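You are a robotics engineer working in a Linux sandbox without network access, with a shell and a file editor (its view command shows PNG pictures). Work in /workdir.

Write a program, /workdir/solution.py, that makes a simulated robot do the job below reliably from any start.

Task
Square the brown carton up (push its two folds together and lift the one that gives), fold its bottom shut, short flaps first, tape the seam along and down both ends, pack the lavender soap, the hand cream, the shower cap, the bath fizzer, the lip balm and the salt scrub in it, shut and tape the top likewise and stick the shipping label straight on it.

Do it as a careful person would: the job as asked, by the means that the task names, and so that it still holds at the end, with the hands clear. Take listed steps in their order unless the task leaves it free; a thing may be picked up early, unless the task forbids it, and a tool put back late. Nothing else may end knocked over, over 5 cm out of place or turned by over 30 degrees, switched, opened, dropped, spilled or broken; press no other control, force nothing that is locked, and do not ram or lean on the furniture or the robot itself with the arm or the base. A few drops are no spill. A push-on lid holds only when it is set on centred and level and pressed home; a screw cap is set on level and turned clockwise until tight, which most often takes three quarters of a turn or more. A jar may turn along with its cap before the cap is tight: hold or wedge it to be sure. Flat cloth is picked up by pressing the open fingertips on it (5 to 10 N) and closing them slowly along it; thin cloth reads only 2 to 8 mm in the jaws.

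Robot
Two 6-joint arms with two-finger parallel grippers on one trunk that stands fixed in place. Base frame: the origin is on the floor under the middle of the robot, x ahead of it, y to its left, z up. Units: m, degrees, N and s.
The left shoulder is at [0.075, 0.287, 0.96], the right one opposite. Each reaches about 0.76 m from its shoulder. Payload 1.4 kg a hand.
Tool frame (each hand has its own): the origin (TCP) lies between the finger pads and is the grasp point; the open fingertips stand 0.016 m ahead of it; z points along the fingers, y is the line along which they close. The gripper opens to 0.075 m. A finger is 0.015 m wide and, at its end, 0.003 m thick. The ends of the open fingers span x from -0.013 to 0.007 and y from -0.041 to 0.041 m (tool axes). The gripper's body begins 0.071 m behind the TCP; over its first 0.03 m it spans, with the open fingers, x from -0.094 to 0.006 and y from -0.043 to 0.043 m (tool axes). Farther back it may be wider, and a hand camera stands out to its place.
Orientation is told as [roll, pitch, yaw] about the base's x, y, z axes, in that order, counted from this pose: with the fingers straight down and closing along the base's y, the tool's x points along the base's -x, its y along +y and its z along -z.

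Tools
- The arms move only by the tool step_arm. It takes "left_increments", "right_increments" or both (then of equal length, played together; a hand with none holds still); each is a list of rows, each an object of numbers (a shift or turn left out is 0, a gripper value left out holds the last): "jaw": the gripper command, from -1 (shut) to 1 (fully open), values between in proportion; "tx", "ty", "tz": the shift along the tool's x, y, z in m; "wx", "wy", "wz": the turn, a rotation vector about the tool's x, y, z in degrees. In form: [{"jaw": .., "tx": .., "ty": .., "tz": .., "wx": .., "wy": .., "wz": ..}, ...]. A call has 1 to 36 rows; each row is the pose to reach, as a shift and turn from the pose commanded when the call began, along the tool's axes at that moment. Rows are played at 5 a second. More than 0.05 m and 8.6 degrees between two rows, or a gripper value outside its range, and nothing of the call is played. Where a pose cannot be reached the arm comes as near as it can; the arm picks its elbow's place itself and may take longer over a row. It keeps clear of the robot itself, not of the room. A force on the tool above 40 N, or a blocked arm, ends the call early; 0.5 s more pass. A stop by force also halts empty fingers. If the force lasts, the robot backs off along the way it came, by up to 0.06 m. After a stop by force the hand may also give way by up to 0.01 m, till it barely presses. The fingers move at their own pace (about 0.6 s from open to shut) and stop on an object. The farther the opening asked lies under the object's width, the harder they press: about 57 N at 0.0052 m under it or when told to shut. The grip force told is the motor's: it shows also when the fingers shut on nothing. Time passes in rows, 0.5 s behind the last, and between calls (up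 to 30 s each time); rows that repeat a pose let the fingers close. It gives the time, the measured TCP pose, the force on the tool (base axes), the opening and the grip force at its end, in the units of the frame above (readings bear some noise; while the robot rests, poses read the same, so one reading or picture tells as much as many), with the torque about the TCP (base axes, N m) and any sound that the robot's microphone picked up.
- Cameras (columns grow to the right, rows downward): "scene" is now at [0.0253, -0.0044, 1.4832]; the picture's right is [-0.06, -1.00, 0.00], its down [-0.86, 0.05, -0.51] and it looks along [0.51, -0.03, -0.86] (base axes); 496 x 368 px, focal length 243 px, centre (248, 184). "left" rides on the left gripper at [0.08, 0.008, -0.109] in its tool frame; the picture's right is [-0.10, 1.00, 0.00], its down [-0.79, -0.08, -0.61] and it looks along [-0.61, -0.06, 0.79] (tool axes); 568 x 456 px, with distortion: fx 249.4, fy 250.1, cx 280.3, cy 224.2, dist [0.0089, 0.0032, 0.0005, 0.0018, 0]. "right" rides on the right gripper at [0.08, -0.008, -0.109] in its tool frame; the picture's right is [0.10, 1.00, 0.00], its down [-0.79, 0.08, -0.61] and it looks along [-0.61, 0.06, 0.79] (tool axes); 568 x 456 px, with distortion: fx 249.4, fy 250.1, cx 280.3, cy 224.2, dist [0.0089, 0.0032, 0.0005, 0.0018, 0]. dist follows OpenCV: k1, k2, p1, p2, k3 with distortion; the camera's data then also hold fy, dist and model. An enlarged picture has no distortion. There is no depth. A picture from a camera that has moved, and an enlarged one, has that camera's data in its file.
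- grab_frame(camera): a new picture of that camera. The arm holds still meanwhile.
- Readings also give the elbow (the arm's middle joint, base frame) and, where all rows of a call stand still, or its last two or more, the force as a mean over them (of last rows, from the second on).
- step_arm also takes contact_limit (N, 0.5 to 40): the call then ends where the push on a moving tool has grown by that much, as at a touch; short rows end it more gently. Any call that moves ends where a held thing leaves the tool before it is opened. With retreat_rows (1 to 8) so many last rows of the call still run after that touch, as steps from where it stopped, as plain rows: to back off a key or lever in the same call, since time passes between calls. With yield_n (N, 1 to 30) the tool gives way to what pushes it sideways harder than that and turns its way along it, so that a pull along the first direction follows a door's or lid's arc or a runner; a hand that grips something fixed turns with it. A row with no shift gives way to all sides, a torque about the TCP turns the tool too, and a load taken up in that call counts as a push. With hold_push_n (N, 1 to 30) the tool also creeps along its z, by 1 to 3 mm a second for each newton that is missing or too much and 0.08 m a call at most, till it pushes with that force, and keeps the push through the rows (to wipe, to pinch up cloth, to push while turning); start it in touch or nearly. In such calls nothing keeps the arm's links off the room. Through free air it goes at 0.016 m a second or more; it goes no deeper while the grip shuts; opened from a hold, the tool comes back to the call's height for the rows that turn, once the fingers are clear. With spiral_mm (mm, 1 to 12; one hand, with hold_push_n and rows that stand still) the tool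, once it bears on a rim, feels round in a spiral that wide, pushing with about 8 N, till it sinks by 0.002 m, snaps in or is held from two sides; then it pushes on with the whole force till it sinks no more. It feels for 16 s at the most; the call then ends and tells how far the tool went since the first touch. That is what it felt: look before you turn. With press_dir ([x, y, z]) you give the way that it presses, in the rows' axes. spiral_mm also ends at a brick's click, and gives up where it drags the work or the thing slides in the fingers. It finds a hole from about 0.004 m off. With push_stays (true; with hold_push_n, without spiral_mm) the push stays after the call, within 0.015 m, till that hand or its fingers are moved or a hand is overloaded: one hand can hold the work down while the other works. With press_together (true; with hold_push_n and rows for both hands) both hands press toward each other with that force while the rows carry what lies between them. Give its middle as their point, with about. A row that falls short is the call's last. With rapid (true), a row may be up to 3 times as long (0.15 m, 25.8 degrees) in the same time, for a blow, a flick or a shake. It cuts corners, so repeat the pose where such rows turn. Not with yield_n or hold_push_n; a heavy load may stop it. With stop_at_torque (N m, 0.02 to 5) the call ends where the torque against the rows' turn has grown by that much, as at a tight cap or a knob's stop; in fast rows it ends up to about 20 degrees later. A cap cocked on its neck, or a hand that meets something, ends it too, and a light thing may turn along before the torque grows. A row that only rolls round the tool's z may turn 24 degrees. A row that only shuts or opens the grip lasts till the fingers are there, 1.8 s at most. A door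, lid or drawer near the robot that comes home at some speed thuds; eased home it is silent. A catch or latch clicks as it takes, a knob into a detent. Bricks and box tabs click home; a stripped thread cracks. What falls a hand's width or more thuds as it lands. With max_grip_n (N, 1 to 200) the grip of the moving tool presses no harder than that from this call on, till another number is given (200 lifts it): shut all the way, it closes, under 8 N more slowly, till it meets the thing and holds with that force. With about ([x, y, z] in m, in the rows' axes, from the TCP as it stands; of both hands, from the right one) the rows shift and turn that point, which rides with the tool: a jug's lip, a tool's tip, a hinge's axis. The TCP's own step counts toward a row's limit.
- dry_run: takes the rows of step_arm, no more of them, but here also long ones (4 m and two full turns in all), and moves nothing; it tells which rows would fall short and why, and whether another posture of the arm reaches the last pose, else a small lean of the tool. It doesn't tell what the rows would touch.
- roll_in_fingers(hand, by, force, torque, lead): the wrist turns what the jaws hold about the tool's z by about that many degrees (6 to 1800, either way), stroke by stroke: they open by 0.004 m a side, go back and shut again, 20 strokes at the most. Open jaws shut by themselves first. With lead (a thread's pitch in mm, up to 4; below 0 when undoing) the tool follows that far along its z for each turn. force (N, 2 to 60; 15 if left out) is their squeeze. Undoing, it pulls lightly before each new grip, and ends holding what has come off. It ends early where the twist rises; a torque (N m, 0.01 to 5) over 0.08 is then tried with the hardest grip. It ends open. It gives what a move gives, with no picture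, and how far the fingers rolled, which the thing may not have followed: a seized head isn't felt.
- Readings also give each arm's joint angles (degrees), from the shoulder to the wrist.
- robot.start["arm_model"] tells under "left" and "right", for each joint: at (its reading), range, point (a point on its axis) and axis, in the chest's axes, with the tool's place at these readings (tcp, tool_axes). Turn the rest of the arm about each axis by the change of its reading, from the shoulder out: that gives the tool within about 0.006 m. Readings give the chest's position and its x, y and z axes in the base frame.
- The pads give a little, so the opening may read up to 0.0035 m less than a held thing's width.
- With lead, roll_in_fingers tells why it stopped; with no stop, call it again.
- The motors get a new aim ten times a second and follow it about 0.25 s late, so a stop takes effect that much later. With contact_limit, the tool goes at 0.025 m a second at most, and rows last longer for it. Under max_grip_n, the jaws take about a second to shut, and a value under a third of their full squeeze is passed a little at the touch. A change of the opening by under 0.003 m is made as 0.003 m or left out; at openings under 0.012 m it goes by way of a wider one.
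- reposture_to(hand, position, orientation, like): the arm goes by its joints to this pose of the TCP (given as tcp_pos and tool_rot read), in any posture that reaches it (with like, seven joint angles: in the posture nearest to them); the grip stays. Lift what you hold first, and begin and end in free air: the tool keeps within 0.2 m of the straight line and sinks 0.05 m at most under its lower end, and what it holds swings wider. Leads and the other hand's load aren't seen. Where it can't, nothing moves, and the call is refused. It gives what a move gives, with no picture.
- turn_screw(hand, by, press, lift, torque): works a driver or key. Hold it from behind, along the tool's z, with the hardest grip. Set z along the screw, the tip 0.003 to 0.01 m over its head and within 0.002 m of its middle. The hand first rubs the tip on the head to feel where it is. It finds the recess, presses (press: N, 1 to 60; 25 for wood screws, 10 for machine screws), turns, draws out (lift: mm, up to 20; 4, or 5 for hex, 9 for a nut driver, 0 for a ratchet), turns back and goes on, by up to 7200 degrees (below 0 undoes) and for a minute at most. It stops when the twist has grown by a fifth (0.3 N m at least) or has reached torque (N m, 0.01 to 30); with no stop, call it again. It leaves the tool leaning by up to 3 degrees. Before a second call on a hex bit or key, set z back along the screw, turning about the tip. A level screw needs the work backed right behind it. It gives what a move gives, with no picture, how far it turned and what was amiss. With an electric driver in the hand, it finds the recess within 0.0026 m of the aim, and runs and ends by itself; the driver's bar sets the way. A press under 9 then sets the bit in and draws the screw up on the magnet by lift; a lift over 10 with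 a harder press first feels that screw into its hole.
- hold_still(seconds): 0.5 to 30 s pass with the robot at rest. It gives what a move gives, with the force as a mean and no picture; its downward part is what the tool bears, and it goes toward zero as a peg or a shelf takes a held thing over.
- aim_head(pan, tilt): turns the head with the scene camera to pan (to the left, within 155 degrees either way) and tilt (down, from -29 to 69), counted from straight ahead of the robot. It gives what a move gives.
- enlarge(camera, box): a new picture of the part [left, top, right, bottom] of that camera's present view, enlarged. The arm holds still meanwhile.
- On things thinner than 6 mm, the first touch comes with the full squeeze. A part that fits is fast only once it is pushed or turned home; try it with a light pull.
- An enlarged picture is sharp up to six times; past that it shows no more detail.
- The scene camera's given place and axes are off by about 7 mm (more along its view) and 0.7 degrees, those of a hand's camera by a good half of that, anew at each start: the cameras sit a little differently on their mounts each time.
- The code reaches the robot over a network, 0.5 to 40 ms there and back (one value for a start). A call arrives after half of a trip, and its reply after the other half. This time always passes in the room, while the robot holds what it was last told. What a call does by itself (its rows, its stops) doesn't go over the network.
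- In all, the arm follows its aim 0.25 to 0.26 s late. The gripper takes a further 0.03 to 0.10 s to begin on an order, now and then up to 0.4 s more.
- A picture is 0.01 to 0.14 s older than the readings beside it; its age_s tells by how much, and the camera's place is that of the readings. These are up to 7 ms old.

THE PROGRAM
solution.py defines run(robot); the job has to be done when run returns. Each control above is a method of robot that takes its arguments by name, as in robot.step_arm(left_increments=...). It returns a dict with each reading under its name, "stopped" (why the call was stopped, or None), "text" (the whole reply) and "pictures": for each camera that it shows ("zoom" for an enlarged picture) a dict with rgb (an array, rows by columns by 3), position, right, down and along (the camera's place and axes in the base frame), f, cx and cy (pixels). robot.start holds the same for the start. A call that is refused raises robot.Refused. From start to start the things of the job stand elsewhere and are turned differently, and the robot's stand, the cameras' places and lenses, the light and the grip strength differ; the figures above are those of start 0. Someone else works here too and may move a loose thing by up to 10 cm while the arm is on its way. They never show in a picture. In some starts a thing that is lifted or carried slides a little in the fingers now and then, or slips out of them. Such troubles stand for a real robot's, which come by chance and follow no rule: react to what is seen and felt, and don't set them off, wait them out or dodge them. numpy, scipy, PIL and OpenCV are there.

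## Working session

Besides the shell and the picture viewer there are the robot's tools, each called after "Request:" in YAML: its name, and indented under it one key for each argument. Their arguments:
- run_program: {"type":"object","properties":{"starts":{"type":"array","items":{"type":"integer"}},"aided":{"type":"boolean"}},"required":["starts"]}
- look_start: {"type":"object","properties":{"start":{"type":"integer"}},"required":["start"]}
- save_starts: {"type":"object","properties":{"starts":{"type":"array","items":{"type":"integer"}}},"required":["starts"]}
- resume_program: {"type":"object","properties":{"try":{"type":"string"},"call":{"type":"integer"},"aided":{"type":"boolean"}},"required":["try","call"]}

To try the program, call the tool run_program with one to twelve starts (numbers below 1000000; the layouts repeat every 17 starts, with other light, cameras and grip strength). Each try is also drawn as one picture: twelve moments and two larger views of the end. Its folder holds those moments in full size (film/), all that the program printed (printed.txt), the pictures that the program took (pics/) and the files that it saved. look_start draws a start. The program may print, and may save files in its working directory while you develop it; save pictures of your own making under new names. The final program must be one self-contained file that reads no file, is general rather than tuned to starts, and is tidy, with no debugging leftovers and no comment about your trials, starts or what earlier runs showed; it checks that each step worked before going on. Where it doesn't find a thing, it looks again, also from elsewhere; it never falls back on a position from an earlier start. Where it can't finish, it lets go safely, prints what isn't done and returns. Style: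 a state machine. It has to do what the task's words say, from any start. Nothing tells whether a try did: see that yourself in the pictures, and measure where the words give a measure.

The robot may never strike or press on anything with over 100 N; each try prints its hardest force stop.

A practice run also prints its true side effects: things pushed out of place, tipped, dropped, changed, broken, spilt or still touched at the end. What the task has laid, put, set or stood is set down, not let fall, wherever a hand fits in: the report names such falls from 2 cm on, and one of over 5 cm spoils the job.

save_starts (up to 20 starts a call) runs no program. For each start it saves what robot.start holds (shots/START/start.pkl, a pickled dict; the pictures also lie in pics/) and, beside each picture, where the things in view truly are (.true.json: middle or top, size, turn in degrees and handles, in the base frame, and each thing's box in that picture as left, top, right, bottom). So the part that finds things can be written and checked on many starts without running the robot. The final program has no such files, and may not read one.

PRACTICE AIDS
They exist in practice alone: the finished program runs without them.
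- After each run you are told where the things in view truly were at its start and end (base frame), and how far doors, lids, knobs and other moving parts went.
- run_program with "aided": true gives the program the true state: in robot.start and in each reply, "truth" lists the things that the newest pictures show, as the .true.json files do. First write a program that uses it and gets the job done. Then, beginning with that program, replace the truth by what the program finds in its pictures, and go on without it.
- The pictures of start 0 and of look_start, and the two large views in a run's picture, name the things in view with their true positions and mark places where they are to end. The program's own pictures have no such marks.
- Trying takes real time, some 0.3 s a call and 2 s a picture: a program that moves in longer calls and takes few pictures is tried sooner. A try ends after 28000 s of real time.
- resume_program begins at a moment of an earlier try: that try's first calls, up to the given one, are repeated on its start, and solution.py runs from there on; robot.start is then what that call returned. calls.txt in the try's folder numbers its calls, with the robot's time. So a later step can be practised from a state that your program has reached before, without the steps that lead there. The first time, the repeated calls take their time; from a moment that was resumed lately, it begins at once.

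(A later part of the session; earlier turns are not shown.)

```bash
cd /workdir/src; cat j_flaps.py k_tape.py l_flip.py
```

```text
# ------------------------------------------------------- folding the flaps

def short_path(g, h, which, S, skew, other=None):
    """Tool poses with which the fingertips bend a short flap well past square, and poses for the way back.

    The tips start apart, which turns a skewed end wall square before the flap's corners can catch on the long flaps."""
    rim, opposite = g.carton.rim, min(g.carton.flaps[(which + 2) % 4], 62)
    steps = (-22 - max(0, skew), -12, -3, 5, 13, 22, 32, 45, 60, 75, 90, 105, 119, 131)
    frames = [flap_frame(S, rim, which, a) for a in steps]
    points = [at(F, [0.005, np.interp(a, [60, 100], [-0.036, 0]), 0.054]) for a, F in zip(steps, frames)]
    holder = [] if other else [block(S @ flat(0, 0, 90 * which, 0), (-0.11, -0.3, rim + 0.1), (0.02, -0.03, rim + 0.35))]

    def scene(a):
        return carton_blocks(S, rim, np.roll((a, 0, opposite, 0), which)) + holder

    def off_face(k, R):
        y = R[:, :, 1] @ frames[max(k, 2)][:3, :3]
        return (steps[k] < 50) * ((y[:, 0] / 0.2) ** 2 + (np.maximum(np.abs(y[:, 2]) - 0.35, 0) / 0.1) ** 2)

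    path = trace(g, h, points, [scene(max(a, -10) + (20 if a < 50 else 5)) for a in steps], other, 0.04 * (V(*steps) < 50), off_face)
    for k in range(8):
        y, n = path[k][:3, 1], frames[max(k, 2)][:3, 0]
        path[k] = about(path[k], points[k], np.cross(n, y), np.degrees(np.arcsin(y @ n)))
    return path, [shifted(T, (points[-1] - p) * (1, 1, 0)) for T, p in zip(path[11:5:-1], points[11:5:-1])]


def crease_short(g, which, goal):
    """One hand holds a long flap, and by it slides the carton to the goal; the other bends a short flap so far that it stays half shut."""
    carton, (h, holder, wall) = g.carton, ('left', 'right', RIGHT) if which == FAR else ('right', 'left', LEFT)
    slide = goal @ inv(carton.squared(wall))
    pinch(g, holder, wall, slide, swept(h, short_path(g, h, which, goal, 90 - carton.angle)[0][1::2], hand_balls(0.02)))
    if np.any(gap(goal, carton.squared(wall)) > (0.012, 4)):
        g.push[holder] = np.zeros(3)
        g.follow({holder: [blend(pose(), slide, s) @ g.aim[holder] for s in (0.25, 0.5, 0.75, 1, 1)]}, v=0.05, w=20, most=5)
        g.relax(holder)
        g.push[holder] = -3 * Z
        carton.expect(frame=slide @ carton.frame)
        g.look(carton)
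    S = carton.squared(wall)
    path, back = short_path(g, h, which, S, 90 - carton.angle, g.body(holder))
    check(h, path[:8], width=0.04, other=g.body(holder))  # dev
    g.travel(h, path[0], width=0.04)
    carton.expect(frame=S, angle=90 if carton.way == UPRIGHT else 88, flaps={which: 67})
    for a, b in ((1, 3), (3, 5), (5, 8), (8, 11), (11, 14)):
        if a == 8:
            g.grip(h, 0)
        g.follow({h: path[a:b]}, hold=[holder])
        g.show(b, F=S)  # dev
        if a in (3, 11): g.snap(at(S, Z * carton.rim))  # dev
    g.relax(*HANDS)
    g.move({h: back}, v=0.1)
    g.stand_back(h)
    release(g, holder)


def bar(S, rim, up=0.0, lean=8, y=0.022):
    """The left tool with the slanting edge of its shut fingers lying along the seam."""
    R = S[:3, :3] @ spin(0, -lean) @ axes([cos(50), 0, -sin(50)], x=Z)
    return tip(at(S, [0.058, y, rim + up]), R)


def release(g, h):
    """Lets go of a pinched flap and draws the fingers off it."""
    g.relax(h)
    g.grip(h, 0.035)
    T = g.aim[h]
    ends = [shifted(about(T, tip_of(T), T[:3, 1], deg), Z * 0.04) for deg in range(-30, 31, 5)]
    best = choose(g, h, [[blend(T, E, 0.5), E] for E in ends], width=0.035, other=g.body(OTHER[h]), cost=np.abs(np.linspace(-0.3, 0.3, 13)))
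    g.move({h: ends[best]}, v=0.08)


NOTCH = V(-0.03, 0, -0.016)   # on the slanting edge of the shut fingers
SWING = {8: 18, 16: 18, 24: 15, 33: 11, 42: 8, 52: 6, 64: 5, 75: 5, 86: 5}   # a long flap's angles, and the force at each


def edge_path(S, rim, which, x, start, azimuth, lean):
    """Tool poses that come down on a long flap's edge with the fingers' slanting edge and swing it shut."""
    R, path = spin(2, azimuth) @ spin(0, lean) @ axes([-cos(48), 0, -sin(48)], x=Z), []
    for a in (start, *SWING):
        edge = at(flap_frame(S, rim, which, a), [CARD / 2, x if which == RIGHT else -x, FLAP + 0.001])
        path.append(pose(edge, flap_frame(S, rim, which, max(-10, a - 80))[:3, :3] @ R) @ pose(-NOTCH))
    return [shifted(path[0], 0.035 * Z), shifted(path[0], 0.008 * Z)] + path


def plan_edge(g, h, which, places, other, angles):
    S, rim, start = g.carton.frame, g.carton.rim, np.clip(g.carton.flaps[which], -10, 5)
    keys = [(x, az, lean) for x in places for az in range(-60, 61, 5) for lean in range(-30, 31, 10)]
    options = [edge_path(S, rim, which, x, start, az, lean) for x, az, lean in keys]
    cost = V(*[(az / 150) ** 2 + (lean / 80) ** 2 for _, az, lean in keys])
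    return options[choose(g, h, [P[:9] for P in options], [carton_blocks(S, rim, angles)], other=other, cost=cost)]


def crease_long(g, h, path, midway=lambda: None):
    """Bends a long flap flat and lets it come back. The force is steep, so that the light carton neither slides nor tips."""
    g.follow({h: path[1]}, v=0.06)
    g.settle(h)
    for T, (deg, force) in zip(path[2:], [(0, 12), *SWING.items()]):
        g.push[h] = -force * Z
        g.move({h: T}, v=0.05)
        if deg == 52:
            midway()
        if deg in (24, 52, 86): g.show(deg, F=g.carton.frame)  # dev
        if deg in (52, 86): g.snap(tip_of(T))  # dev
    g.push[h] = np.zeros(3)
    g.move({h: path[-2:5:-1] + [shifted(path[6], Z * up) for up in (0.01, 0.04)]}, v=0.06)


def face_arc(S, rim, which, x, start, reach=0.054):
    """The way of a fingertip that presses a creased long flap flat."""
    along = x if which == RIGHT else -x
    return np.array([at(flap_frame(S, rim, which, a), [0.006, along, reach]) for a in np.linspace(start - 16, 90, 7)])


def crease_first_long(g):
    """The left fingers hold both short flaps down till the right long flap is over them."""
    S, rim = g.carton.frame, g.carton.rim
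    path = plan_edge(g, 'right', RIGHT, (0.05, 0.065, 0.08), swept('left', [bar(S, rim, up) for up in (-0.008, 0.01)], hand_balls(0)), [None] * 4)
    g.travel('right', path[0], width=0)
    g.travel('left', bar(S, rim, 0.05, 10, 0.015), width=0)
    g.follow({'left': [bar(S, rim, 0.03, 8, 0.018), bar(S, rim, 0.01), bar(S, rim, -0.008)]}, v=0.05)
    g.show('bar', F=S); g.snap(at(S, Z * rim))  # dev
    g.carton.expect(flaps={FAR: 80, NEAR: 80, RIGHT: 32})
    out = [bar(S, rim, 0.01, 10), bar(S, rim, 0.04, 15, 0.025), bar(S, rim, 0.08, 25, 0.04), bar(S, rim, 0.12, 35, 0.06)]
    crease_long(g, 'right', path, lambda: (g.move({'left': out}, v=0.08), g.stand_back('left')))


def crease_second_long(g):
    path = plan_edge(g, 'left', LEFT, (-0.04, 0, 0.04), g.body('right'), [None, None, None, g.carton.flaps[RIGHT]])
    g.travel('left', path[0], width=0)
    g.carton.expect(flaps={LEFT: 42})
    crease_long(g, 'left', path)


def shut_long(g, keep_clear):
    """Presses both long flaps flat and leaves the right hand on them, with a finger on each."""
    S, rim, start = g.carton.frame, g.carton.rim, np.clip(g.carton.flaps, 25, 60)
    turns = [S[:3, :3] @ spin(2, across) @ spin(1, lean) @ DOWN for across in range(30, 56, 5) for lean in range(-50, -19, 5)]
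    widths, arc = [0.042 / abs(R[:, 1] @ S[:3, 1]) for R in turns], face_arc(S, rim, RIGHT, 0.055, start[RIGHT]) + 0.004 * Z
    options = [[tip(p + R[:, 1] * np.sign(R[:, 1] @ S[:3, 1]) * (width + 0.003) / 2, R) for p in arc] for R, width in zip(turns, widths)]
    best = choose(g, 'right', options, [[block(S, (-0.115, -0.08, 0), (0.115, 0.08, rim))]], 0.06, keep_clear)
    scenes = [carton_blocks(S, rim, (None, a + 8, None, start[RIGHT])) for a in np.linspace(start[LEFT], 90, 7)]
    paths = {'right': options[best]}
    paths['left'] = trace(g, 'left', face_arc(S, rim, LEFT, -0.05, start[LEFT]), scenes, swept('right', options[best][-1:], hand_balls(widths[best])))
    for h, which, width, force in (('left', LEFT, 0, 9), ('right', RIGHT, widths[best], 15)):
        g.travel(h, paths[h][0], width=width)
        g.settle(h)
        g.move({h: paths[h][1:]}, v=0.05)
        g.push[h] = -force * Z
        g.follow({h: paths[h][-1:] * 2})
        g.carton.x[4 + which] = 90
        g.show('shut', F=S); g.snap(at(S, Z * rim))  # dev
    g.relax('left')
    g.move({'left': shifted(g.aim['left'], 0.05 * Z)}, v=0.06)
    g.follow({'right': paths['right'][-1:] * 2})
    g.carton.x[4:8] = 90


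def pinch(g, h, which, slide, keep_clear):
    """Takes hold of a standing long flap, in a way that still suits after a slide of the carton."""
    F = flap_frame(g.carton.squared(which), g.carton.rim, which, 0)
    keys = [(x, slope, flip) for x in np.arange(-0.08, 0.041, 0.02) for slope in range(-50, 51, 10) for flip in (90, -90)]
    holds = np.array([F @ tip([CARD / 2, x, FLAP - 0.025], spin(0, slope) @ spin(2, flip) @ DOWN) for x, slope, flip in keys])
    above = np.array([shifted(T, 0.04 * Z) for T in holds])
    cost = 2 * lack(np.minimum(ik(h, holds)[1], ik(h, above)[1]), 12) + V(*[(x / 0.2) ** 2 + (slope / 120) ** 2 for x, slope, _ in keys])
    best = choose(g, h, (slide @ holds)[:, None], width=0.01, other=keep_clear, cost=cost)
    log('   pinch', keys[best])  # dev
    g.travel(h, above[best], width=0.04)
    g.confirm(g.carton, slack=0.012)
    g.follow({h: [above[best], holds[best]]}, v=0.05)
    g.grip(h, 0)
    g.show('pinch', [h])  # dev
    if not 0.0015 < g.width(h) < 0.007:
        raise Trouble('the flap is not between the fingers')
    g.relax(h)
    g.push[h] = -3 * Z


# ------------------------------------------------------------------ taping

GUN_BALLS = np.array([(0, 0, z, 0.016) for z in (-0.015, 0.015)] + [(-0.04, 0.025, 0, 0.03)] + [(x, 0.032, 0, 0.02) for x in (-0.21, -0.245, -0.275)]
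                     + [(*ROLL + 0.027 * V(cos(a), sin(a), 0), 0.032) for a in range(0, 360, 60)])
TO_TAPE, TO_TURN = (pose([x, 0.032, -0.003], spin(2, roll) @ DOWN) for x, roll in ((-0.18, 180), (-0.235, 0)))   # grips on the handle
LEG = 0.045                # how far the tape goes down each end


def gun_load(grasp):
    T = inv(grasp)
    return Load(np.c_[at(T, GUN_BALLS[:, :3]), GUN_BALLS[:, 3]], 0.42, at(T, [-0.11, 0.045, 0]), T[:3, 3])


def gun_place(g):
    """Where the gun can lie for both grips: the wrist does not turn far enough for the taping grip where it is kept."""
    home, hand = np.r_[at(g.gun.frame, ROLL)[:2], -55], hand_balls(0.05)
    tools = [('left', [pose(GUN_HALF * Z - ROLL) @ grasp], hand) for grasp in (TO_TAPE, TO_TURN)]
    body = GUN.points(V(0, 0, 0)[None])[0][0, ::6] - ROLL - TABLE * Z
    body = body[body[:, 0] > -0.06]

    def cost(rows):
        return crowding(g, g.gun, flat(*rows.T), body, tools, 0.04) + (((rows - home) / (0.3, 0.2, 80)) ** 2).sum(1)

    return flat(*cheapest(cost, home, (0.04, 0.03, 10))[0]) @ pose(GUN_HALF * Z - ROLL)


def take_gun(g, grasp):
    g.travel('left', shifted(g.gun.frame @ grasp, 0.07 * Z), width=0.05)
    g.confirm(g.gun, 'left', 0.02)
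    T = g.gun.frame @ grasp
    g.follow({'left': [shifted(T, 0.035 * Z), T]}, v=0.06)
    g.settle('left')
    g.grip('left', 0, rows=5)
    g.show('gun', ['left'], F=g.gun.frame)  # dev
    if not 0.012 < g.width('left') < 0.026:
        raise Trouble('the tape gun is not between the fingers')
    g.take('left', g.gun, gun_load(grasp), T)
    g.move({'left': shifted(T, 0.04 * Z)}, v=0.06)


def move_gun(g, goal):
    take_gun(g, TO_TURN)
    g.gun.x, g.load['left'].home = spot_of(goal), goal @ TO_TURN
    g.put_back('left')


def gun_pose(S, x, z, tilt):
    """The left tool with the gun over the seam and its roller at x, z; with no tilt the gun points straight down."""
    return S @ pose([x, 0, z], spin(1, tilt) @ np.column_stack([-Z, -X, Y])) @ TO_TAPE


def closing_place(g, rim):
    """Where the carton is best stood to be folded shut and taped."""
    near, O = V(0.39, 0.02, 32), pose()
    gun = np.r_[hand_balls(0.02), gun_load(TO_TAPE).balls]
    tools = [('left', [gun_pose(O, x, rim + z, tilt)], gun) for x, z, tilt in ((-0.145, -LEG, 0), (-0.11, 0.02, 0), (0.13, -LEG, 62), (0.16, -LEG, 33))]
    tools += [('left', [bar(O, rim, up)], hand_balls(0)) for up in (0, 0.05)]
    body = Solid((-0.115, -0.08, 0), (0.115, 0.08, 0.075), step=0.025).points

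    def cost(rows):
        return crowding(g, g.carton, flat(*rows.T), body, tools) + (((rows - near) / (0.07, 0.1, 14)) ** 2).sum(1)

    return flat(*cheapest(cost, near, (0.025, 0.035, 5))[0])


class Roller:
    """Leads the gun's roller over the faces of the carton; places are (x, z, tilt) in the carton's frame."""

    def __init__(self, g):
        self.g, self.S, self.free = g, g.carton.frame, np.zeros(6)

    def hover(self, *places):
        self.g.forget('left')
        self.g.bias['left'] = self.free
        self.g.move({'left': [gun_pose(self.S, *p) for p in places]}, v=0.05, w=25)
        self.g.settle('left', near=0.003)
        self.free = self.g.bias['left']
        self.g.show(('hover', places[-1]), F=self.g.carton.frame)  # dev

    def roll(self, places, normal, force, pull=1.0):
        g, R = self.g, self.S[:3, :3]
        g.push['left'], g.drag['left'] = -force * R @ V(normal[0], 0, normal[1]), pull * R @ V(normal[1], 0, -normal[0])
        for p in places:
            g.follow({'left': gun_pose(self.S, *p)}, v=0.08, w=25, most=5)
            g.show(np.round(p, 3), F=self.g.carton.frame)  # dev
            if abs(R @ V(normal[1], 0, -normal[0]) @ g.error('left')) > 0.018:
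                raise Trouble('the roller is caught')

    def land(self, place, normal, force):
        """Presses on a face and takes the place where it is felt for the true one."""
        self.roll([place] * 2, normal, force, 0)
        n = self.S[:3, :3] @ V(normal[0], 0, normal[1])
        off = n @ self.g.error('left')
        if abs(off) > 0.025 or -n @ self.g.force('left') < 0:
            raise Trouble('the roller does not meet the carton')
        self.S, self.g.bias['left'] = shifted(self.S, -off * n), self.free


def tape(g):
    """Lays tape up the near end, along the seam and down the far end, and cuts it."""
    rim, gun = g.carton.rim, Roller(g)
    end, top, low = HALF[0] + CARD + ROLLER, rim + CARD + ROLLER, rim + CARD - LEG - 0.005
    gun.hover((-end - 0.018, low, 0))
    gun.land((-end, low, 0), (-1, 0), 4)
    g.snap(at(gun.S, Z * rim))  # dev
    gun.roll([(-end, z, 0) for z in ((low + rim) / 2 - 0.008, rim - 0.018)], (-1, 0), 4)
    gun.roll([(-end, rim - 0.006, 0)], (-1, 0), 2.5)
    gun.hover((-end + 0.003, top, 0), (-0.108, top + 0.002, 0))
    gun.land((-0.105, top, 0), (0, 1), 4)
    gun.roll([(x, top, 0) for x in (-0.088, -0.07)], (0, 1), 6)
    gun.roll([(-0.07, top, 0)], (0, 1), 6, 0)
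    g.snap(at(gun.S, Z * rim))  # dev
    step_aside(g)
    gun.roll([(x, top, a) for x, a in ((-0.04, 8), (-0.01, 19), (0.02, 30), (0.05, 42), (0.075, 52), (0.098, 62))], (0, 1), 6)
    gun.roll([(0.106, top, 62)], (0, 1), 2.5)
    gun.hover((end + 0.002, top - 0.003, 62), (end + 0.004, rim - 0.016, 62))
    gun.land((end, rim - 0.016, 62), (1, 0), 3)
    low = rim + CARD - LEG
    gun.roll([(end, z, 62) for z in (rim - 0.03, low, low)], (1, 0), 4)
    g.snap(at(gun.S, Z * rim))  # dev
    for out, tilt in ((0.002, 50), (0.005, 40), (0.008, 33), (0.012, 26)):
        gun.roll([(end + out, low, tilt)], (1, 0), 4)
        if 'snap' in g.last['text']:
            break
    gun.hover((end + 0.035, low, tilt), (end + 0.04, rim + 0.05, 35))
    g.relax('right')
    g.move({'right': shifted(g.aim['right'], 0.04 * Z)}, v=0.08)


def step_aside(g):
    """The right hand leaves the seam to the roller and holds the carton down beside it."""
    S, rim = g.carton.frame, g.carton.rim
    lane = [block(S, (-0.3, -GUN_HALF, rim + 0.02), (0.4, 0.1, 0.6)), block(S, (-0.115, -0.08, 0), (0.115, 0.08, rim))]
    now = g.aim['right'][:3, :3]
    options = [[tip(at(S, [0.01, -0.058, rim + 0.008]), R)] for R in POSTURES]
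    T = options[choose(g, 'right', options, [lane], cost=(3 - (POSTURES * now).sum((1, 2))) / 2)][0]
    g.relax('right')
    g.move({'right': shifted(g.aim['right'], 0.025 * Z)}, v=0.06)
    g.move({'right': shifted(T, 0.025 * Z)}, v=0.1, width={'right': 0})
    g.follow({'right': shifted(T, 0.006 * Z)}, v=0.05)
    g.push['right'] = -15 * Z
    g.follow({'right': [T, T]}, v=0.04)


# -------------------------------------------------- turning the carton over

SQUEEZE, OFF = 13, 0.022     # with what force the hands hold it, and from how far they close in


def body_frame(S, pitch):
    """The middle of the walls of a carton with a shut bottom: it stands on its open flaps at pitch 0 and on its end wall at 90."""
    corners = np.array([[x, 0, z] for x in (-HALF[0] - CARD, HALF[0] + CARD) for z in (-WALL / 2 - FLAP, WALL / 2 + CARD)])
    return S @ pose(-Z * (corners @ spin(1, pitch).T)[:, 2].min(), spin(1, pitch))


def body_block(B):
    return block(B, (-0.114, -0.079, -0.126), (0.114, 0.079, 0.054))


def clasps(g, h, start, goal, tilt, steps):
    """The way of the carton's middle from start to goal, the merit of a hand's best grip for it, and that grip's tool poses.

    Both open fingertips are on a long wall. They grip only where they stand nearly square on it: the left ones do so
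    for tipping, and the right ones are a pivot."""
    shares = np.linspace(0, 1, steps)
    way = np.array([shifted(body_frame(blend(start, goal, s), tilt * s), 0.012 * Z * (tilt > 0)) for s in shares])
    leans = (-12, 12) if tilt and h == 'left' else (-30, -22, -12, 12, 22, 35, 50)
    roll, a, b = np.array([(roll, a, b) for roll in range(0, 360, 10) for a in leans for b in leans if a * b > 0]).T[..., None]
    R = spin(1, roll) @ axes(-SIDE[h] * Y, x=Z) @ spin(1, a + (b - a) * shares)
    T = np.tile(np.eye(4), R.shape[:2] + (1, 1))
    T[..., :3, :3], T[..., :3, 3] = R, V(0 if tilt else -0.045, SIDE[h] * (HALF[1] + CARD), -0.005) - R @ TIP - 0.007 * np.sign(a)[..., None] * R[..., 0]
    T = way @ T
    ends = T[:, [0, -1]].copy()
    ends[..., :3, 3] += SIDE[h] * OFF * way[[0, -1], :3, 1]
    cost = np.abs(np.diff(ik(h, T)[0], axis=1)).max((1, 2)) * steps / 1000 + np.abs(T[:, 0, 2, 1]) * (tilt == 0) / 2
    merit = merits(g, h, np.concatenate([T, ends], 1), [[body_block(B)] for B in (*way, way[0], way[-1])], 0.05, cost=cost)
    log('   clasp', h, brief(spot_of(goal)), tilt, merit.max().round(2), *[round(v[merit.argmax()] * k) for v, k in zip(g.spared, (1, 1000))]) if steps > 3 else 0  # dev
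    return way, merit.max(), T[merit.argmax()]


def tipping_place(g):
    """Where the hands can best tip the carton onto its end wall."""
    rows = np.array([(x, y, yaw) for x in (0.36, 0.39, 0.42, 0.45) for y in (-0.02, 0.015, 0.05, 0.085, 0.12) for yaw in (2, 11)])
    body = Solid((-0.13, -0.08, 0), (0.115, 0.08, 0.075), step=0.025).points
    costs = crowding(g, g.carton, flat(*rows.T), body, []) + (((rows - (0.41, 0.02, 11)) / (0.15, 0.25, 40)) ** 2).sum(1)
    return max(((min(clasps(g, h, flat(*rows[k]), flat(*rows[k]), 90, 3)[1] for h in HANDS) - costs[k], k, flat(*rows[k])) for k in np.argsort(costs)[:12]))[2]


def carry(g, goal, tilt):
    """Both hands take the standing carton by its long walls, and slide it to the goal or tip it onto its far end wall there."""
    grips = {}
    for h in HANDS:
        way, _, grips[h] = clasps(g, h, g.carton.frame, goal, tilt, 10 if tilt else 4)
        if tilt:
            grips[h] = [shifted(grips[h][0], -0.012 * Z), *grips[h], shifted(grips[h][-1], -0.012 * Z)]
    way = [way[0], *way, way[-1]] if tilt else way

    def press(k, off, force, v):
        for h in HANDS:
            g.push[h] = -SIDE[h] * force * way[k][:3, 1]
        g.move({h: shifted(grips[h][k], way[k][:3, 1] * SIDE[h] * off) for h in HANDS}, v=v, w=15)
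        g.show(k, F=way[k])  # dev
        return (g.force('right') - g.force('left')) @ way[k][:3, 1] / 2

    for h in HANDS:
        g.travel(h, shifted(grips[h][0], way[0][:3, 1] * SIDE[h] * OFF), width=0.05)
    g.confirm(g.carton)
    g.carton.expect(g.carton.way + (tilt > 0), goal)
    g.follow({h: [shifted(grips[h][0], way[0][:3, 1] * SIDE[h] * off) for off in (0.013, 0.005)] for h in HANDS}, v=0.05)
    depth = next((d for d in (0, 0.004, 0.008, 0.012) if press(0, -d, SQUEEZE, 0.025) > 0.75 * SQUEEZE), None)
    held = depth is not None
    for k in range(1, len(way)):
        held = held and press(k, -depth, SQUEEZE, 0.05) > 0.4 * SQUEEZE
        if k in (1, 6): g.snap(way[k][:3, 3], 2)  # dev
    g.relax(*HANDS)
    g.move({h: shifted(g.aim[h], way[-1][:3, 1] * SIDE[h] * OFF) for h in HANDS}, v=0.04)
    if not held:
        raise Trouble('the carton has slipped from between the hands')
```

```bash
cd /workdir/src; cat m_pack.py n_label.py o_job.py dev_rig.py fake.py
```

```text
# ----------------------------------------------------------------- packing

PAD = V(0, 0, 0.008)


def packing_place(g):
    """Where the right hand can best reach into the upright carton."""
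    near, O = V(0.37, 0, 30), pose()
    body = Solid((-0.115, -0.08, 0), (0.115, 0.08, 0.075), step=0.025).points
    tools = [('right', [tip([0.02, -0.028, z], leaning(-10, pitch))], hand_balls(0)) for z, pitch in ((0.06, 5), (0.06, 5), (0.15, 12))]
    tools += [('left', [tip([0.11, 0.02, RIM + FLAP + 0.02], leaning(-30))], hand_balls(0))]

    def cost(rows):
        return crowding(g, g.carton, flat(*rows.T), body, tools, 0.025, 0.03) + (((rows - near) / (0.2, 0.2, 50)) ** 2).sum(1)

    return flat(*cheapest(cost, near, (0.035, 0.035, 10))[0])


def way_in(g, P, good):
    """Tool poses from over the upright carton to a little above the pose P inside it."""
    S = g.carton.frame
    walls = [block(S @ flat(0, 0, 90 * k, 0), (HALF[k % 2], -0.09 - 0.03 * (k % 2), 0), (HALF[k % 2] + 0.02, 0.09 + 0.03 * (k % 2), RIM + FLAP)) for k in range(4)]
    low = 0.042 - good.slot[2] / 2
    ups, shares = np.linspace(RIM + FLAP + 0.012 - good.slot[2], low + 0.012, 4), (1, 0.6, 0.2, 0)
    keys = [(more, back) for more in range(0, 41, 5) for back in (-0.02, 0, 0.02, 0.04)]
    options = [[shifted(about(P, P[:3, 3], S[:3, 1], -more * s), S[:3, :3] @ V(-back * s, -good.slot[1] / 2, up)) for up, s in zip(ups, shares)]
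               for more, back in keys]
    hand = np.r_[hand_balls(good.size[1]), g.load['right'].balls]
    best = choose(g, 'right', options, [walls], hand=hand, cost=V(*[more / 200 + abs(back) for more, back in keys]))
    log('   way', keys[best], ik('right', np.array(options[best] + [P]))[1].round())  # dev
    return options[best] + [shifted(P, low * Z)]


def pick(g, good):
    """The right hand takes a good; gives the pose that this has in the tool's frame."""
    wide, top = good.size[1], good.size[2] / 2
    keys = [(360 * k / good.ways, lean, good.pitch + more) for k in range(good.ways) for lean in (-16, -8, 0, 8, 16) for more in range(-16, 33, 8)]
    grasps = [pose(spin(2, way) @ V(good.ahead, 0, top - 0.01), spin(2, way) @ leaning(lean, pitch)) @ pose(-PAD) for way, lean, pitch in keys]
    cost = V(*[(lean / 25) ** 2 + ((pitch - good.pitch) / 35) ** 2 for _, lean, pitch in keys])
    opening = min(0.075, wide + 0.022)
    best = choose(g, 'right', [[shifted(good.frame @ T, Z * up) for up in (0, 0.06)] for T in grasps], width=opening, cost=cost, but=good)
    log(good.name, keys[best])  # dev
    g.travel('right', shifted(good.frame @ grasps[best], 0.06 * Z), width=opening)
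    g.confirm(good, 'right', 0.02)
    T, held = good.frame @ grasps[best], inv(pose([good.ahead, 0, top - 0.01], leaning(0, keys[best][2])) @ pose(-PAD))
    g.follow({'right': shifted(T, 0.028 * Z)}, v=0.08)
    g.follow({'right': T}, v=0.06)
    g.settle('right', near=0.002)
    g.grip('right', 0, rows=7, max_grip_n=12)
    g.show('grip', ['right'], F=good.frame)  # dev
    if abs(g.width('right') - wide) > 0.008:
        raise Trouble(f'the {good.name} is not between the fingers')
    g.take('right', good, Load(np.c_[at(held, good.corners), np.full(8, 0.005)], 0.06), T)
    g.move({'right': shifted(T, 0.06 * Z)}, v=0.08)
    return held


def pack(g, good):
    """The right hand takes a good and sets it down in the carton."""
    held = pick(g, good)
    g.look(g.carton)
    S, R = g.carton.frame, leaning(10 * np.sign(good.slot[1]), good.pitch)
    spot = good.slot + Z * FLOOR - R @ held[:3, 3]
    spot[2] = good.slot[2] + FLOOR - (at(held, good.corners) @ R.T)[:, 2].min()
    P = S @ pose(spot, R)
    way = way_in(g, P, good)
    g.travel('right', way[0])
    g.confirm(g.carton)
    g.follow({'right': way[:-1]}, v=0.1)
    g.follow({'right': way[-1]}, v=0.06)
    g.settle('right')
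    g.show('over', ['right'], F=S)  # dev
    g.move({'right': shifted(P, 0.002 * Z)}, v=0.025, contact_limit=4)
    g.show('down', ['right'], F=S); g.snap(at(S, Z * .1))  # dev
    g.load['right'] = EMPTY
    g.goods.remove(good)
    g.grip('right', good.size[1] + 0.007, max_grip_n=200)
    g.move({'right': [shifted(g.aim['right'], 0.025 * Z)] + way[:0:-1]}, v=0.08)
    g.move({'right': way[0]})


# --------------------------------------------------------------- labelling

LABEL = V(0.057, 0.038)    # half its length and width; its frame has x from the free end to the end on the feeder
BITE = 0.016               # how much of it the fingers hold


def label_tool(x, z, pitch=36):
    """The left tool with one finger over and one under a label, its tips at x, z."""
    return tip([x, 0, z], axes([cos(pitch), 0, -sin(pitch)], y=Z))


def peel_label(g):
    """Pinches the label's free end and draws it off the feeder."""
    def path(pitch):
        F, T = g.feeder.frame @ pose(0.076 * Z), label_tool(BITE - LABEL[0], -0.002, pitch)
        return [F @ shifted(T, V(x, 0, z)) for x, z in ((-0.05, 0), (0, 0), (-0.005, 0.012), (-0.02, 0.03), (-0.05, 0.06), (-0.08, 0.1))]

    pitches = V(36, 30, 42)
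    pitch = pitches[choose(g, 'left', [path(p) for p in pitches], width=0.026, cost=V(0, 0.1, 0.1), but=g.feeder)]
    g.travel('left', path(pitch)[0], width=0.026)
    g.confirm(g.feeder, 'left', 0.015)
    way = path(pitch)
    g.settle('left')
    g.follow({'left': [blend(way[0], way[1], 0.6), way[1]]}, v=0.05)
    g.grip('left', 0, rows=5)
    g.show('label', ['left'], F=g.feeder.frame); g.snap(tip_of(way[1]), 4)  # dev
    g.move({'left': way[2:]}, v=0.05)
    g.snap(tip_of(way[-1]), 3)  # dev


def lay_label(g):
    """Sets the label's far end on the carton beside the seam, lays the rest down from there, and draws the fingers off."""
    P, free = g.carton.frame @ pose([0, 0.034, RIM + CARD]), 2 * LABEL[0] - BITE + 0.002
    way = [P @ label_tool(LABEL[0] - np.sqrt(free ** 2 - z * z), z) for z in (0.068, 0.05, 0.03, 0.015, 0.009)]
    g.travel('left', shifted(way[0], 0.04 * Z))
    g.follow({'left': [shifted(way[0], 0.02 * Z), way[0]]}, v=0.05)
    g.settle('left')
    g.snap(P[:3, 3], 3)  # dev
    g.follow({'left': way[1:]}, v=0.04)
    g.show('laid', ['left'], F=P); g.snap(P[:3, 3], 3)  # dev
    g.grip('left', 0.008)
    g.move({'left': [P @ label_tool(-0.07, 0.011), P @ label_tool(-0.095, 0.05)]}, v=0.04)
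    g.snap(P[:3, 3], 3)  # dev


def rub_label(g):
    """Two fingertips of the left hand wipe the label down, from its far end."""
    P = g.carton.frame @ pose([0, 0.034, RIM + CARD])
    for width in (0.016, 0.05):
        options = [[P @ tip([x, 0, 0], spin(2, way) @ leaning(0, pitch)) for x in (0.045, 0.015, -0.015, -0.05)] for way in (0, -20, -40) for pitch in (20, 30, 40)]
        path = options[choose(g, 'left', options, width=width, cost=np.repeat([0, 0.1, 0.3], 3))]
        g.travel('left', shifted(path[0], 0.025 * Z), width=width)
        g.follow({'left': shifted(path[0], 0.006 * Z)}, v=0.05)
        g.push['left'] = -6 * Z
        g.follow({'left': path[:1] + path}, v=0.04, most=4)
        g.show('rubbed', ['left'], F=P)  # dev
        g.relax('left')
        g.move({'left': shifted(g.aim['left'], 0.03 * Z)}, v=0.08)


# ----------------------------------------------------------------- the job

class Job:
    """A state machine. Each state does one step and checks it; the next one follows from what is seen and what has been done."""

    STEPS = {'calibrate': 'measuring the cameras and arms', 'survey': 'finding the things', 'lay_out': 'making room round the carton',
             'square': 'squaring the carton up', 'overbend': 'bending its walls square', 'stand': 'standing it on end',
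             'ready_gun': 'laying the tape gun ready', 'far_flap': 'folding the first short flap', 'near_flap': 'folding the second short flap',
             'right_flap': 'folding the first long flap', 'left_flap': 'folding the second long flap', 'tape': 'taping the seam',
             'tip_over': 'tipping the carton over', 'set_upright': 'setting it upright',
             'pack': 'packing', 'label': 'sticking the label on', 'tidy': 'putting the tape gun back'}
    TRIES = 4

    def __init__(self, g):
        self.g, self.done, self.failures = g, set(), dict.fromkeys(self.STEPS, 0)
        self.gun_home, self.slides = None, 0

    def state(self):
        g, carton, done = self.g, self.g.carton, self.done
        top = carton.way == UPRIGHT
        wanted = {'calibrate': 'calibrate' not in done, 'survey': 'survey' not in done}
        if carton.way == LYING:
            wanted |= {'lay_out': 'lay_out' not in done, 'square': carton.angle < 25, 'overbend': carton.angle < 68, 'stand': True}
        wanted |= {'ready_gun': self.gun_home is None, 'tip_over': ('tape', False) in done and carton.way == STANDING,
                   'set_upright': carton.way == SIDEWAYS, 'pack': top and g.goods}
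        if ('tape', top) not in done:
            wanted |= {name: (name, top) not in done for name in ('far_flap', 'near_flap', 'right_flap', 'left_flap', 'tape')}
        wanted |= {'label': 'label' not in done, 'tidy': 'tidy' not in done}
        return next((name for name, needed in wanted.items() if needed), None)

    def run(self):
        while state := self.state():
            self.g.enter(self, state)  # dev
            try:
                getattr(self, state)()
            except (Trouble, self.g.robot.Refused) as trouble:
                print(f'Trouble with {self.STEPS[state]}: {trouble}')
                log('TROUBLE', state, trouble); self.g.show()  # dev
                self.failures[state] += 1
                if self.g.strict: return  # dev
                self.recover()
                if self.failures[state] >= self.TRIES:
                    print(f'Not done: {self.STEPS[state]}, and all that comes after it.')
                    return
        print('The job is done.')

    def recover(self):
        """Lets go, takes the hands out of the way and looks at everything anew."""

    def see_carton(self):
        self.g.stand_back(*HANDS)
        self.g.look(self.g.carton)
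        return self.g.carton

    def calibrate(self):
        self.g.eyes.calibrate()
        self.done.add('calibrate')

    def survey(self):
        self.g.survey()
        self.done.add('survey')

    def lay_out(self):
        g = self.g
        goal, cost = squaring_place(g)
        log('   lay out', g.carton.x[:3], best_shift(g), '->', goal, cost)  # dev
        if self.slides == 3 or best_shift(g)[1] < squaring_cost(g, goal[None])[0] + 0.25 * (1 + self.slides):
            self.done.add('lay_out')
            return
        self.slides += 1
        slide_flat(g, flat(*goal[:3]))
        g.look(g.carton)

    def square(self):
        g = self.g
        push_folds(g, best_shift(g)[0])
        g.look(g.carton)
        if g.carton.angle < 25:
            raise Trouble('the carton has not opened')

    def overbend(self):
        overbend(self.g)
        if self.see_carton().angle < 68:
            raise Trouble('the carton has sprung back too far')

    def stand(self):
        stand_up(self.g, 'right', STANDING, closing_place(self.g, WALL + FLAP) @ pose(HALF[1] * cos(self.g.carton.angle) * X))
        if self.see_carton().way != STANDING:
            raise Trouble('the carton does not stand')

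    def ready_gun(self):
        g = self.g
        home = g.gun.frame
        move_gun(g, gun_place(g))
        self.gun_home = home

    def folded(self, state, which, least):
        carton = self.see_carton()
        if carton.flaps[which] < least:
            raise Trouble('the flap has sprung back')
        self.done.add((state, carton.way == UPRIGHT))

    def far_flap(self):
        crease_short(self.g, FAR, closing_place(self.g, self.g.carton.rim))
        self.folded('far_flap', FAR, 45)

    def near_flap(self):
        crease_short(self.g, NEAR, self.g.carton.squared(LEFT))
        self.folded('near_flap', NEAR, 45)

    def right_flap(self):
        crease_first_long(self.g)
        self.folded('right_flap', RIGHT, 15)

    def left_flap(self):
        crease_second_long(self.g)
        self.folded('left_flap', LEFT, 15)

    def tape(self):
        g, S, rim = self.g, self.g.carton.frame, self.g.carton.rim
        hand = np.r_[hand_balls(0.02), gun_load(TO_TAPE).balls]
        shut_long(g, swept('left', [gun_pose(S, x, rim + z, 0) for x, z in ((-0.145, -LEG), (-0.07, 0.015))], hand))
        take_gun(g, TO_TAPE)
        g.travel('left', gun_pose(S, -0.16, rim - 0.02, 0))
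        g.confirm(g.carton, slack=0.015)
        tape(g)
        g.stand_back('right')
        g.put_back('left')
        carton = self.see_carton()
        if min(carton.flaps[[LEFT, RIGHT]]) < 75:
            raise Trouble('the tape does not hold the flaps down')
        self.done.add(('tape', carton.way == UPRIGHT))

    def tip_over(self):
        g = self.g
        goal = tipping_place(g)
        for tilt in (0, 90):
            if tilt or np.any(gap(g.carton.frame, goal) > (0.02, 6)):
                carry(g, goal, tilt)
                self.see_carton()
        if g.carton.way == STANDING:
            raise Trouble('the carton has not tipped over')

    def set_upright(self):
        stand_up(self.g, 'left', UPRIGHT, packing_place(self.g))
        if self.see_carton().way != UPRIGHT:
            raise Trouble('the carton does not stand')

    def pack(self):
        pack(self.g, self.g.goods[0])

    def label(self):
        g = self.g
        peel_label(g)
        g.look(g.carton)
        lay_label(g)
        rub_label(g)
        self.done.add('label')

    def tidy(self):
        g = self.g
        move_gun(g, self.gun_home)
        for h in HANDS:
            g.travel(h, PARK[h])
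        self.done.add('tidy')


import pickle, os, time, sys, glob
np.set_printoptions(precision=4, suppress=True, linewidth=170)
def log(*a):
    with open('log.txt', 'a') as f: print(*a, file=f)
def each(run, name):
    with open(f'/workdir/runs/{run}/{name}.pkl', 'rb') as f:
        while True:
            try: yield pickle.load(f)
            except EOFError: return
def cam_pose(pic): return pose(pic['position'], np.column_stack([pic['right'], pic['down'], pic['along']]))
def mm(p): return (np.asarray(p) * 1000).round().astype(int)
def true_carton(T, way):
    T = {t['name'][13:]: t for t in T if t['name'].startswith('brown carton')}
    def now(n, d=0): return T[n]['now'] if n in T else d
    th = now('left wall', now('right wall', 180 - now('back wall', 90))); c = T.get('')
    if way == SIDEWAYS: return None
    order = {STANDING: 'left front right back', UPRIGHT: 'right front left back', LYING: 'left back right front'}[way].split()
    ends = ('top', 'bottom') if way == UPRIGHT else ('bottom', 'top')
    fl = [now(f'{n} {e} flap', np.nan) for e in ends for n in order]
    if way == LYING: return V(*c['centre'][:2], c['yaw'] + 90, th, *fl) if c else None
    if way == UPRIGHT and 'inside' in T: return V(*T['inside']['top'][:2], wrap(T['inside']['yaw'] - 30, 180) + 30, 90, *fl)
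    if not c: return None
    R = turn(Z, c['yaw'] + 180 * (way == STANDING)); return V(*(V(*c['centre'][:2]) + (R @ V(-0.075 * cos(th), -0.075 * sin(th) - 0.00175, 0))[:2]), wrap(c['yaw'] + 180 * (way == STANDING)), th, *fl)
def truths(T):
    out = {}
    if 'red tape gun' in T: t = T['red tape gun']; out['tape gun'] = spot_of(flat(*t['centre'][:2], t['yaw']) @ pose([0.1393, -0.05, 0]))
    if 'shipping label' in T: t = T['shipping label']; out['label feeder'] = V(*t['centre'][:2], t['yaw'] + 90)
    if 'gift tray' in T: t = T['gift tray']; out['tray'] = V(*t['centre'][:2], t['yaw'])
    if 'carton leaflet' in T: t = T['carton leaflet']; out['leaflet'] = spot_of(flat(*t['centre'][:2], t['yaw'] + 90) @ pose([-.0965, 0, 0]))
    for good in GOODS:
        if good[0] in T: t = T[good[0]]; out[good[0]] = V(*t['centre'][:2], t['yaw'])
    return out
def brief(x): return ' '.join(f'{v:.0f}' for v in (*x[:2] * 1000, *x[2:8]))
class Dev(Bench):
    strict, snaps, stop_at = True, True, ()
    def __init__(self, robot):
        self.n = 0; self.fresh = []; super().__init__(robot)
    def call(self, name, **kw):
        r = super().call(name, **kw); self.n += 1
        if 'truth' in r and r['pictures']: self.fresh = r['truth']
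        if name == 'step_arm':
            extra = [l for l in r['text'].split('\n') if not l.startswith(('t:', 'stops so far', 'left_', 'right_', 'chest', 'head', 'left joints', 'right joints'))]
            if extra: log('   call', self.n, '|', ' / '.join(extra).replace("the force on the tool changed by as much as was asked; the commanded pose now lies on the row's line, as far along as the tool got", 'CONTACT')[:300])
        return r
    def everything(self): return [self.carton, self.gun, self.feeder, self.tray, self.leaflet]
    def enter(self, job, state):
        log(f'== {state} call {self.n} t {self.last.get("t", 0):.0f} cpu {time.process_time():.0f}')
        d = {k: getattr(self, k) for k in ('bias', 'push', 'drag', 'sent', 'aim', 'n', 'edge')}
        d.update(stamp=stamp(self.last), state=state, SHIFT=SHIFT, ZERO=ZERO, mount=self.eyes.mount, whole={k: v for k, v in self.eyes.whole.__dict__.items() if k not in ('nearest', 'tints')}, way=self.carton.way,
                 x={t.name: t.x for t in self.everything() + self.goods}, things=[t.name for t in self.things], job={k: v for k, v in job.__dict__.items() if k != 'g'})
        with open('states.pkl', 'ab') as f: pickle.dump(d, f)
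        if state in self.stop_at: raise SystemExit
    def restore(self, job, d):
        self.__dict__.update({k: d[k] for k in ('bias', 'push', 'drag', 'sent', 'aim', 'n', 'edge')}); SHIFT.update(d['SHIFT']); ZERO.update(d['ZERO'])
        self.eyes.mount = d['mount']; self.eyes.whole = View.__new__(View); self.eyes.whole.__dict__.update(d['whole']); self.carton.shape = CARTON[d['way']]
        self.goods = [t for t in self.goods if t.name in d['x']]
        for t in self.everything() + self.goods: t.x = d['x'][t.name]
        self.things = [t for t in self.everything() + self.goods if t.name in d['things']]; job.__dict__.update(d['job'])
    def report(self, thing, fits, views):
        ev, mean, count, shape, x = max(fits, key=lambda f: f[0])
        true = true_carton(self.fresh, CARTON.index(shape)) if thing is self.carton else truths({t['name']: t for t in self.fresh}).get(thing.name)
        log(f'      [{self.n}] see {thing.name}: {brief(x)} r{mean:.2f} n{count}', *[f'({f[0]:.0f})' for f in fits if len(fits) > 1], '' if true is None else '| true ' + brief(true))
        with open('fits.pkl', 'ab') as f: pickle.dump((self.n, thing.name, CARTON.index(shape) if thing is self.carton else None, thing.x, x, true, [(v.T, v.f, v.c, v.arms, cv2.imencode('.png', v.rgb)[1]) for v in views]), f)
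    def show(self, tag='', hands=HANDS, F=None):
        out = []
        for h in hands:
            T = self.tcp(h); R = np.eye(3) if F is None else F[:3, :3].T; p = at(T, self.load[h].point); p = p if F is None else at(inv(F), p)
            out.append(f"{h[0]} {mm(p)} e{mm(-R @ self.error(h))} {gap(T, self.aim[h])[1]:.0f}d F{(R @ self.force(h)).round().astype(int)} w{self.width(h) * 1000:.0f}")
        log(f'[{self.n}] {tag}', ' | '.join(out))
    def snap(self, p, times=2.5):
        if not self.snaps: return
        u, v = self.eyes.whole.pixel(p); H, W = self.eyes.whole.rgb.shape[:2]; a, b = W / times / 2, H / times / 2
        u = np.clip(u, a, W - a); v = np.clip(v, b, H - b)
        self.call('enlarge', camera='scene', box=[int(u - a), int(v - b), int(u + a), int(v + b)])
        true = true_carton(self.fresh, self.carton.way); log(f'      [{self.n}] snap', '' if true is None else brief(true))
def check(h, Ts, blocks=(), width=0.0, other=None, tag=''):
    Q, room = ik(h, np.array(Ts))
    log('   check', tag, h, 'room', room.round(), 'apart', mm(clearance(*balls(h, Q, hand_balls(width)), [], other)) if other is not None else '')
def resumed(robot):
    """The saved state that fits robot.start, if this is a resumed try."""
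    if robot.start['t'] < 1: return None
    for f in sorted(glob.glob('/workdir/runs/*/states.pkl'))[::-1]:
        for d in each(f.split('/')[-2], 'states'):
            if 'stamp' in d and np.allclose(d['stamp'], stamp(robot.start), atol=2e-4): return d
    raise RuntimeError('no state')
def stamp(r): return np.r_[r['left_tcp_pos'], r['right_tcp_pos']]
def run(robot):
    d = resumed(robot)
    if d: Eyes.__init__ = lambda self, g: setattr(self, 'g', g)
    g = Dev(robot); job = Job(g)
    if d: g.restore(job, d)
    try: trial(g, job)
    except SystemExit: pass
exec(open('/workdir/src/lib.py').read())
LAY = pickle.load(open('/workdir/dev/lay2.pkl', 'rb'))
import re
LINES = {}
for f_ in sorted(glob.glob('/workdir/src/[a-z]_*.py'))[::-1]:
    ls = open(f_).read().split('\n')
    for n_ in re.findall(r'def (\w+)', '\n'.join(ls)): LINES[n_] = lambda n, ls=ls: ls[n - 1].strip()[2:42] if n <= len(ls) else ''
class FakeRobot:
    class Refused(Exception): pass
    start = {'t': 0}
class Fake(Dev):
    snaps = False
    def __init__(self, k, verbose=False):
        self.w = dict.fromkeys(HANDS, .075); self.P = dict(PARK); self.notes = []; self.state = ''; self.k = k; self.t = 0
        Eyes.__init__ = lambda s, g: None; Dev.__init__(self, FakeRobot); self.sent = dict(PARK); self.aim = dict(PARK)
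        L = LAY[k]; self.carton.x[:3] = L['carton'][:3]
        for t, n in ((self.gun, 'gun'), (self.feeder, 'feeder'), (self.tray, 'tray'), (self.leaflet, 'leaflet')): t.x = V(*L[n][:3])
        G = pickle.load(open('/workdir/dev/goods.pkl', 'rb'))[k]
        for t in self.goods: t.x = V(*G[t.name])
        self.things = self.everything() + self.goods; self.edge = V(np.clip(L['leaflet'][0] - .58, .19, .27), at(self.gun.frame, ROLL)[1] + .075)
    def read(self, h): return self.P[h]
    def tcp(self, h): return self.P[h]
    def joints(self, h): return ik(h, self.P[h])[0]
    def command(self, h, T): return T
    def learn(self, *a): pass
    def width(self, h): return self.w[h]
    def force(self, h): return self.push[h]
    def look(self, thing, hand=None): thing.before = []
    def enter(self, job, state):
        self.flush(); self.state = state + ('^' if self.carton.way == UPRIGHT else ''); self.worst = {}; log('==', self.state, brief(self.carton.x))
        if state in self.stop_at: raise SystemExit
    def flush(self):
        if self.state:
            bad = [f'{k} {v[0]:.0f}@{v[1]}' for k, v in self.worst.items() if v[0] < {'room': 3, 'clear': 4, 'apart': 15}[k.split()[1]]]
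            if bad: self.notes.append(f'{self.state}: ' + ', '.join(bad))
    def show(self, *a, **k): pass
    def touch(self, h, way, force=3): self.P[h] = self.aim[h] = self.sent[h] = shifted(self.aim[h], Z * (TABLE - tip_of(self.aim[h])[2]))
    def send(self, rows, width, options):
        f = sys._getframe(1)
        while f.f_code.co_name in ('send', 'move', '<genexpr>', 'follow', 'swing', 'grip', 'settle', 'roll', 'hover', 'press'): f = f.f_back
        where = f'{f.f_code.co_name}:{f.f_back.f_code.co_name}' if f.f_code.co_name == 'travel' else f.f_code.co_name
        for h in width:
            self.w[h] = width[h] or {'pinch': .0035, 'stand_up': .0035, 'take_gun': .018, 'pick': self.goods and self.goods[0].size[1]}.get(where, 0)
        self.t += .5 + .2 * len(next(iter(rows.values())))
        for h, R in rows.items(): self.P[h] = self.sent[h] = self.aim[h] = R[-1][0]
        for h, R in rows.items():
            Q, room = ik(h, np.array([T for T, _ in R])); b = balls(h, Q, np.r_[hand_balls(self.w[h]), self.load[h].balls])
            but = [self.carton] + {'take_gun': [self.gun], 'put_back': [self.gun], 'pick': self.goods[:1] + [self.tray], 'peel_label': [self.feeder]}.get(where, [])
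            vals = [('room', room.min(), ''), ('apart', 1000 * clearance(*b, [], self.body(OTHER[h])).min() if len(rows) == 1 else 1000 * clearance(b[0][-1:], b[1], [], self.body(OTHER[h])).min(), '')]
            vals += [('clear', 1000 * clearance(*b, t.blocks()).min(), '/' + t.name) for t in self.things if t not in but] + [('clear', 1000 * clearance(*b, FIXED[:3]).min(), '/robot')]
            for n, v, tag in vals: self.worst[h[0] + ' ' + n] = min(self.worst.get(h[0] + ' ' + n, (99, '')), (v, where + tag + ' «' + LINES.get(f.f_code.co_name, lambda n: '')(f.f_lineno) + '»'))
        self.last = {'text': 'snap'}; return False
def dry(k, verbose=False, stop=()):
    global log
    log = print if verbose else lambda *a: LOG.append(' '.join(map(str, a))); LOG.clear()
    g = Fake(k); g.stop_at = stop; job = Job(g); job.done |= {'calibrate', 'survey'}; t0 = time.time()
    try: job.run()
    except SystemExit: pass
    g.flush(); places = [l for l in LOG if l.startswith(('== square', '== overbend', '== near_flap', '== pack', 'TROUBLE'))]
    print(f'--- {k} robot {g.t:.0f}s cpu {time.time() - t0:.0f}s', *dict.fromkeys(' '.join(l.split()[1:5]) if l[0] == '=' else l for l in places), sep=' | ')
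    for n in dict.fromkeys(g.notes): print('   ', n)
    return g
LOG = []
if __name__ == '__main__':
    for k in sys.argv[1].split(','): dry(int(k), 'v' in sys.argv[2:], sys.argv[2:])
```

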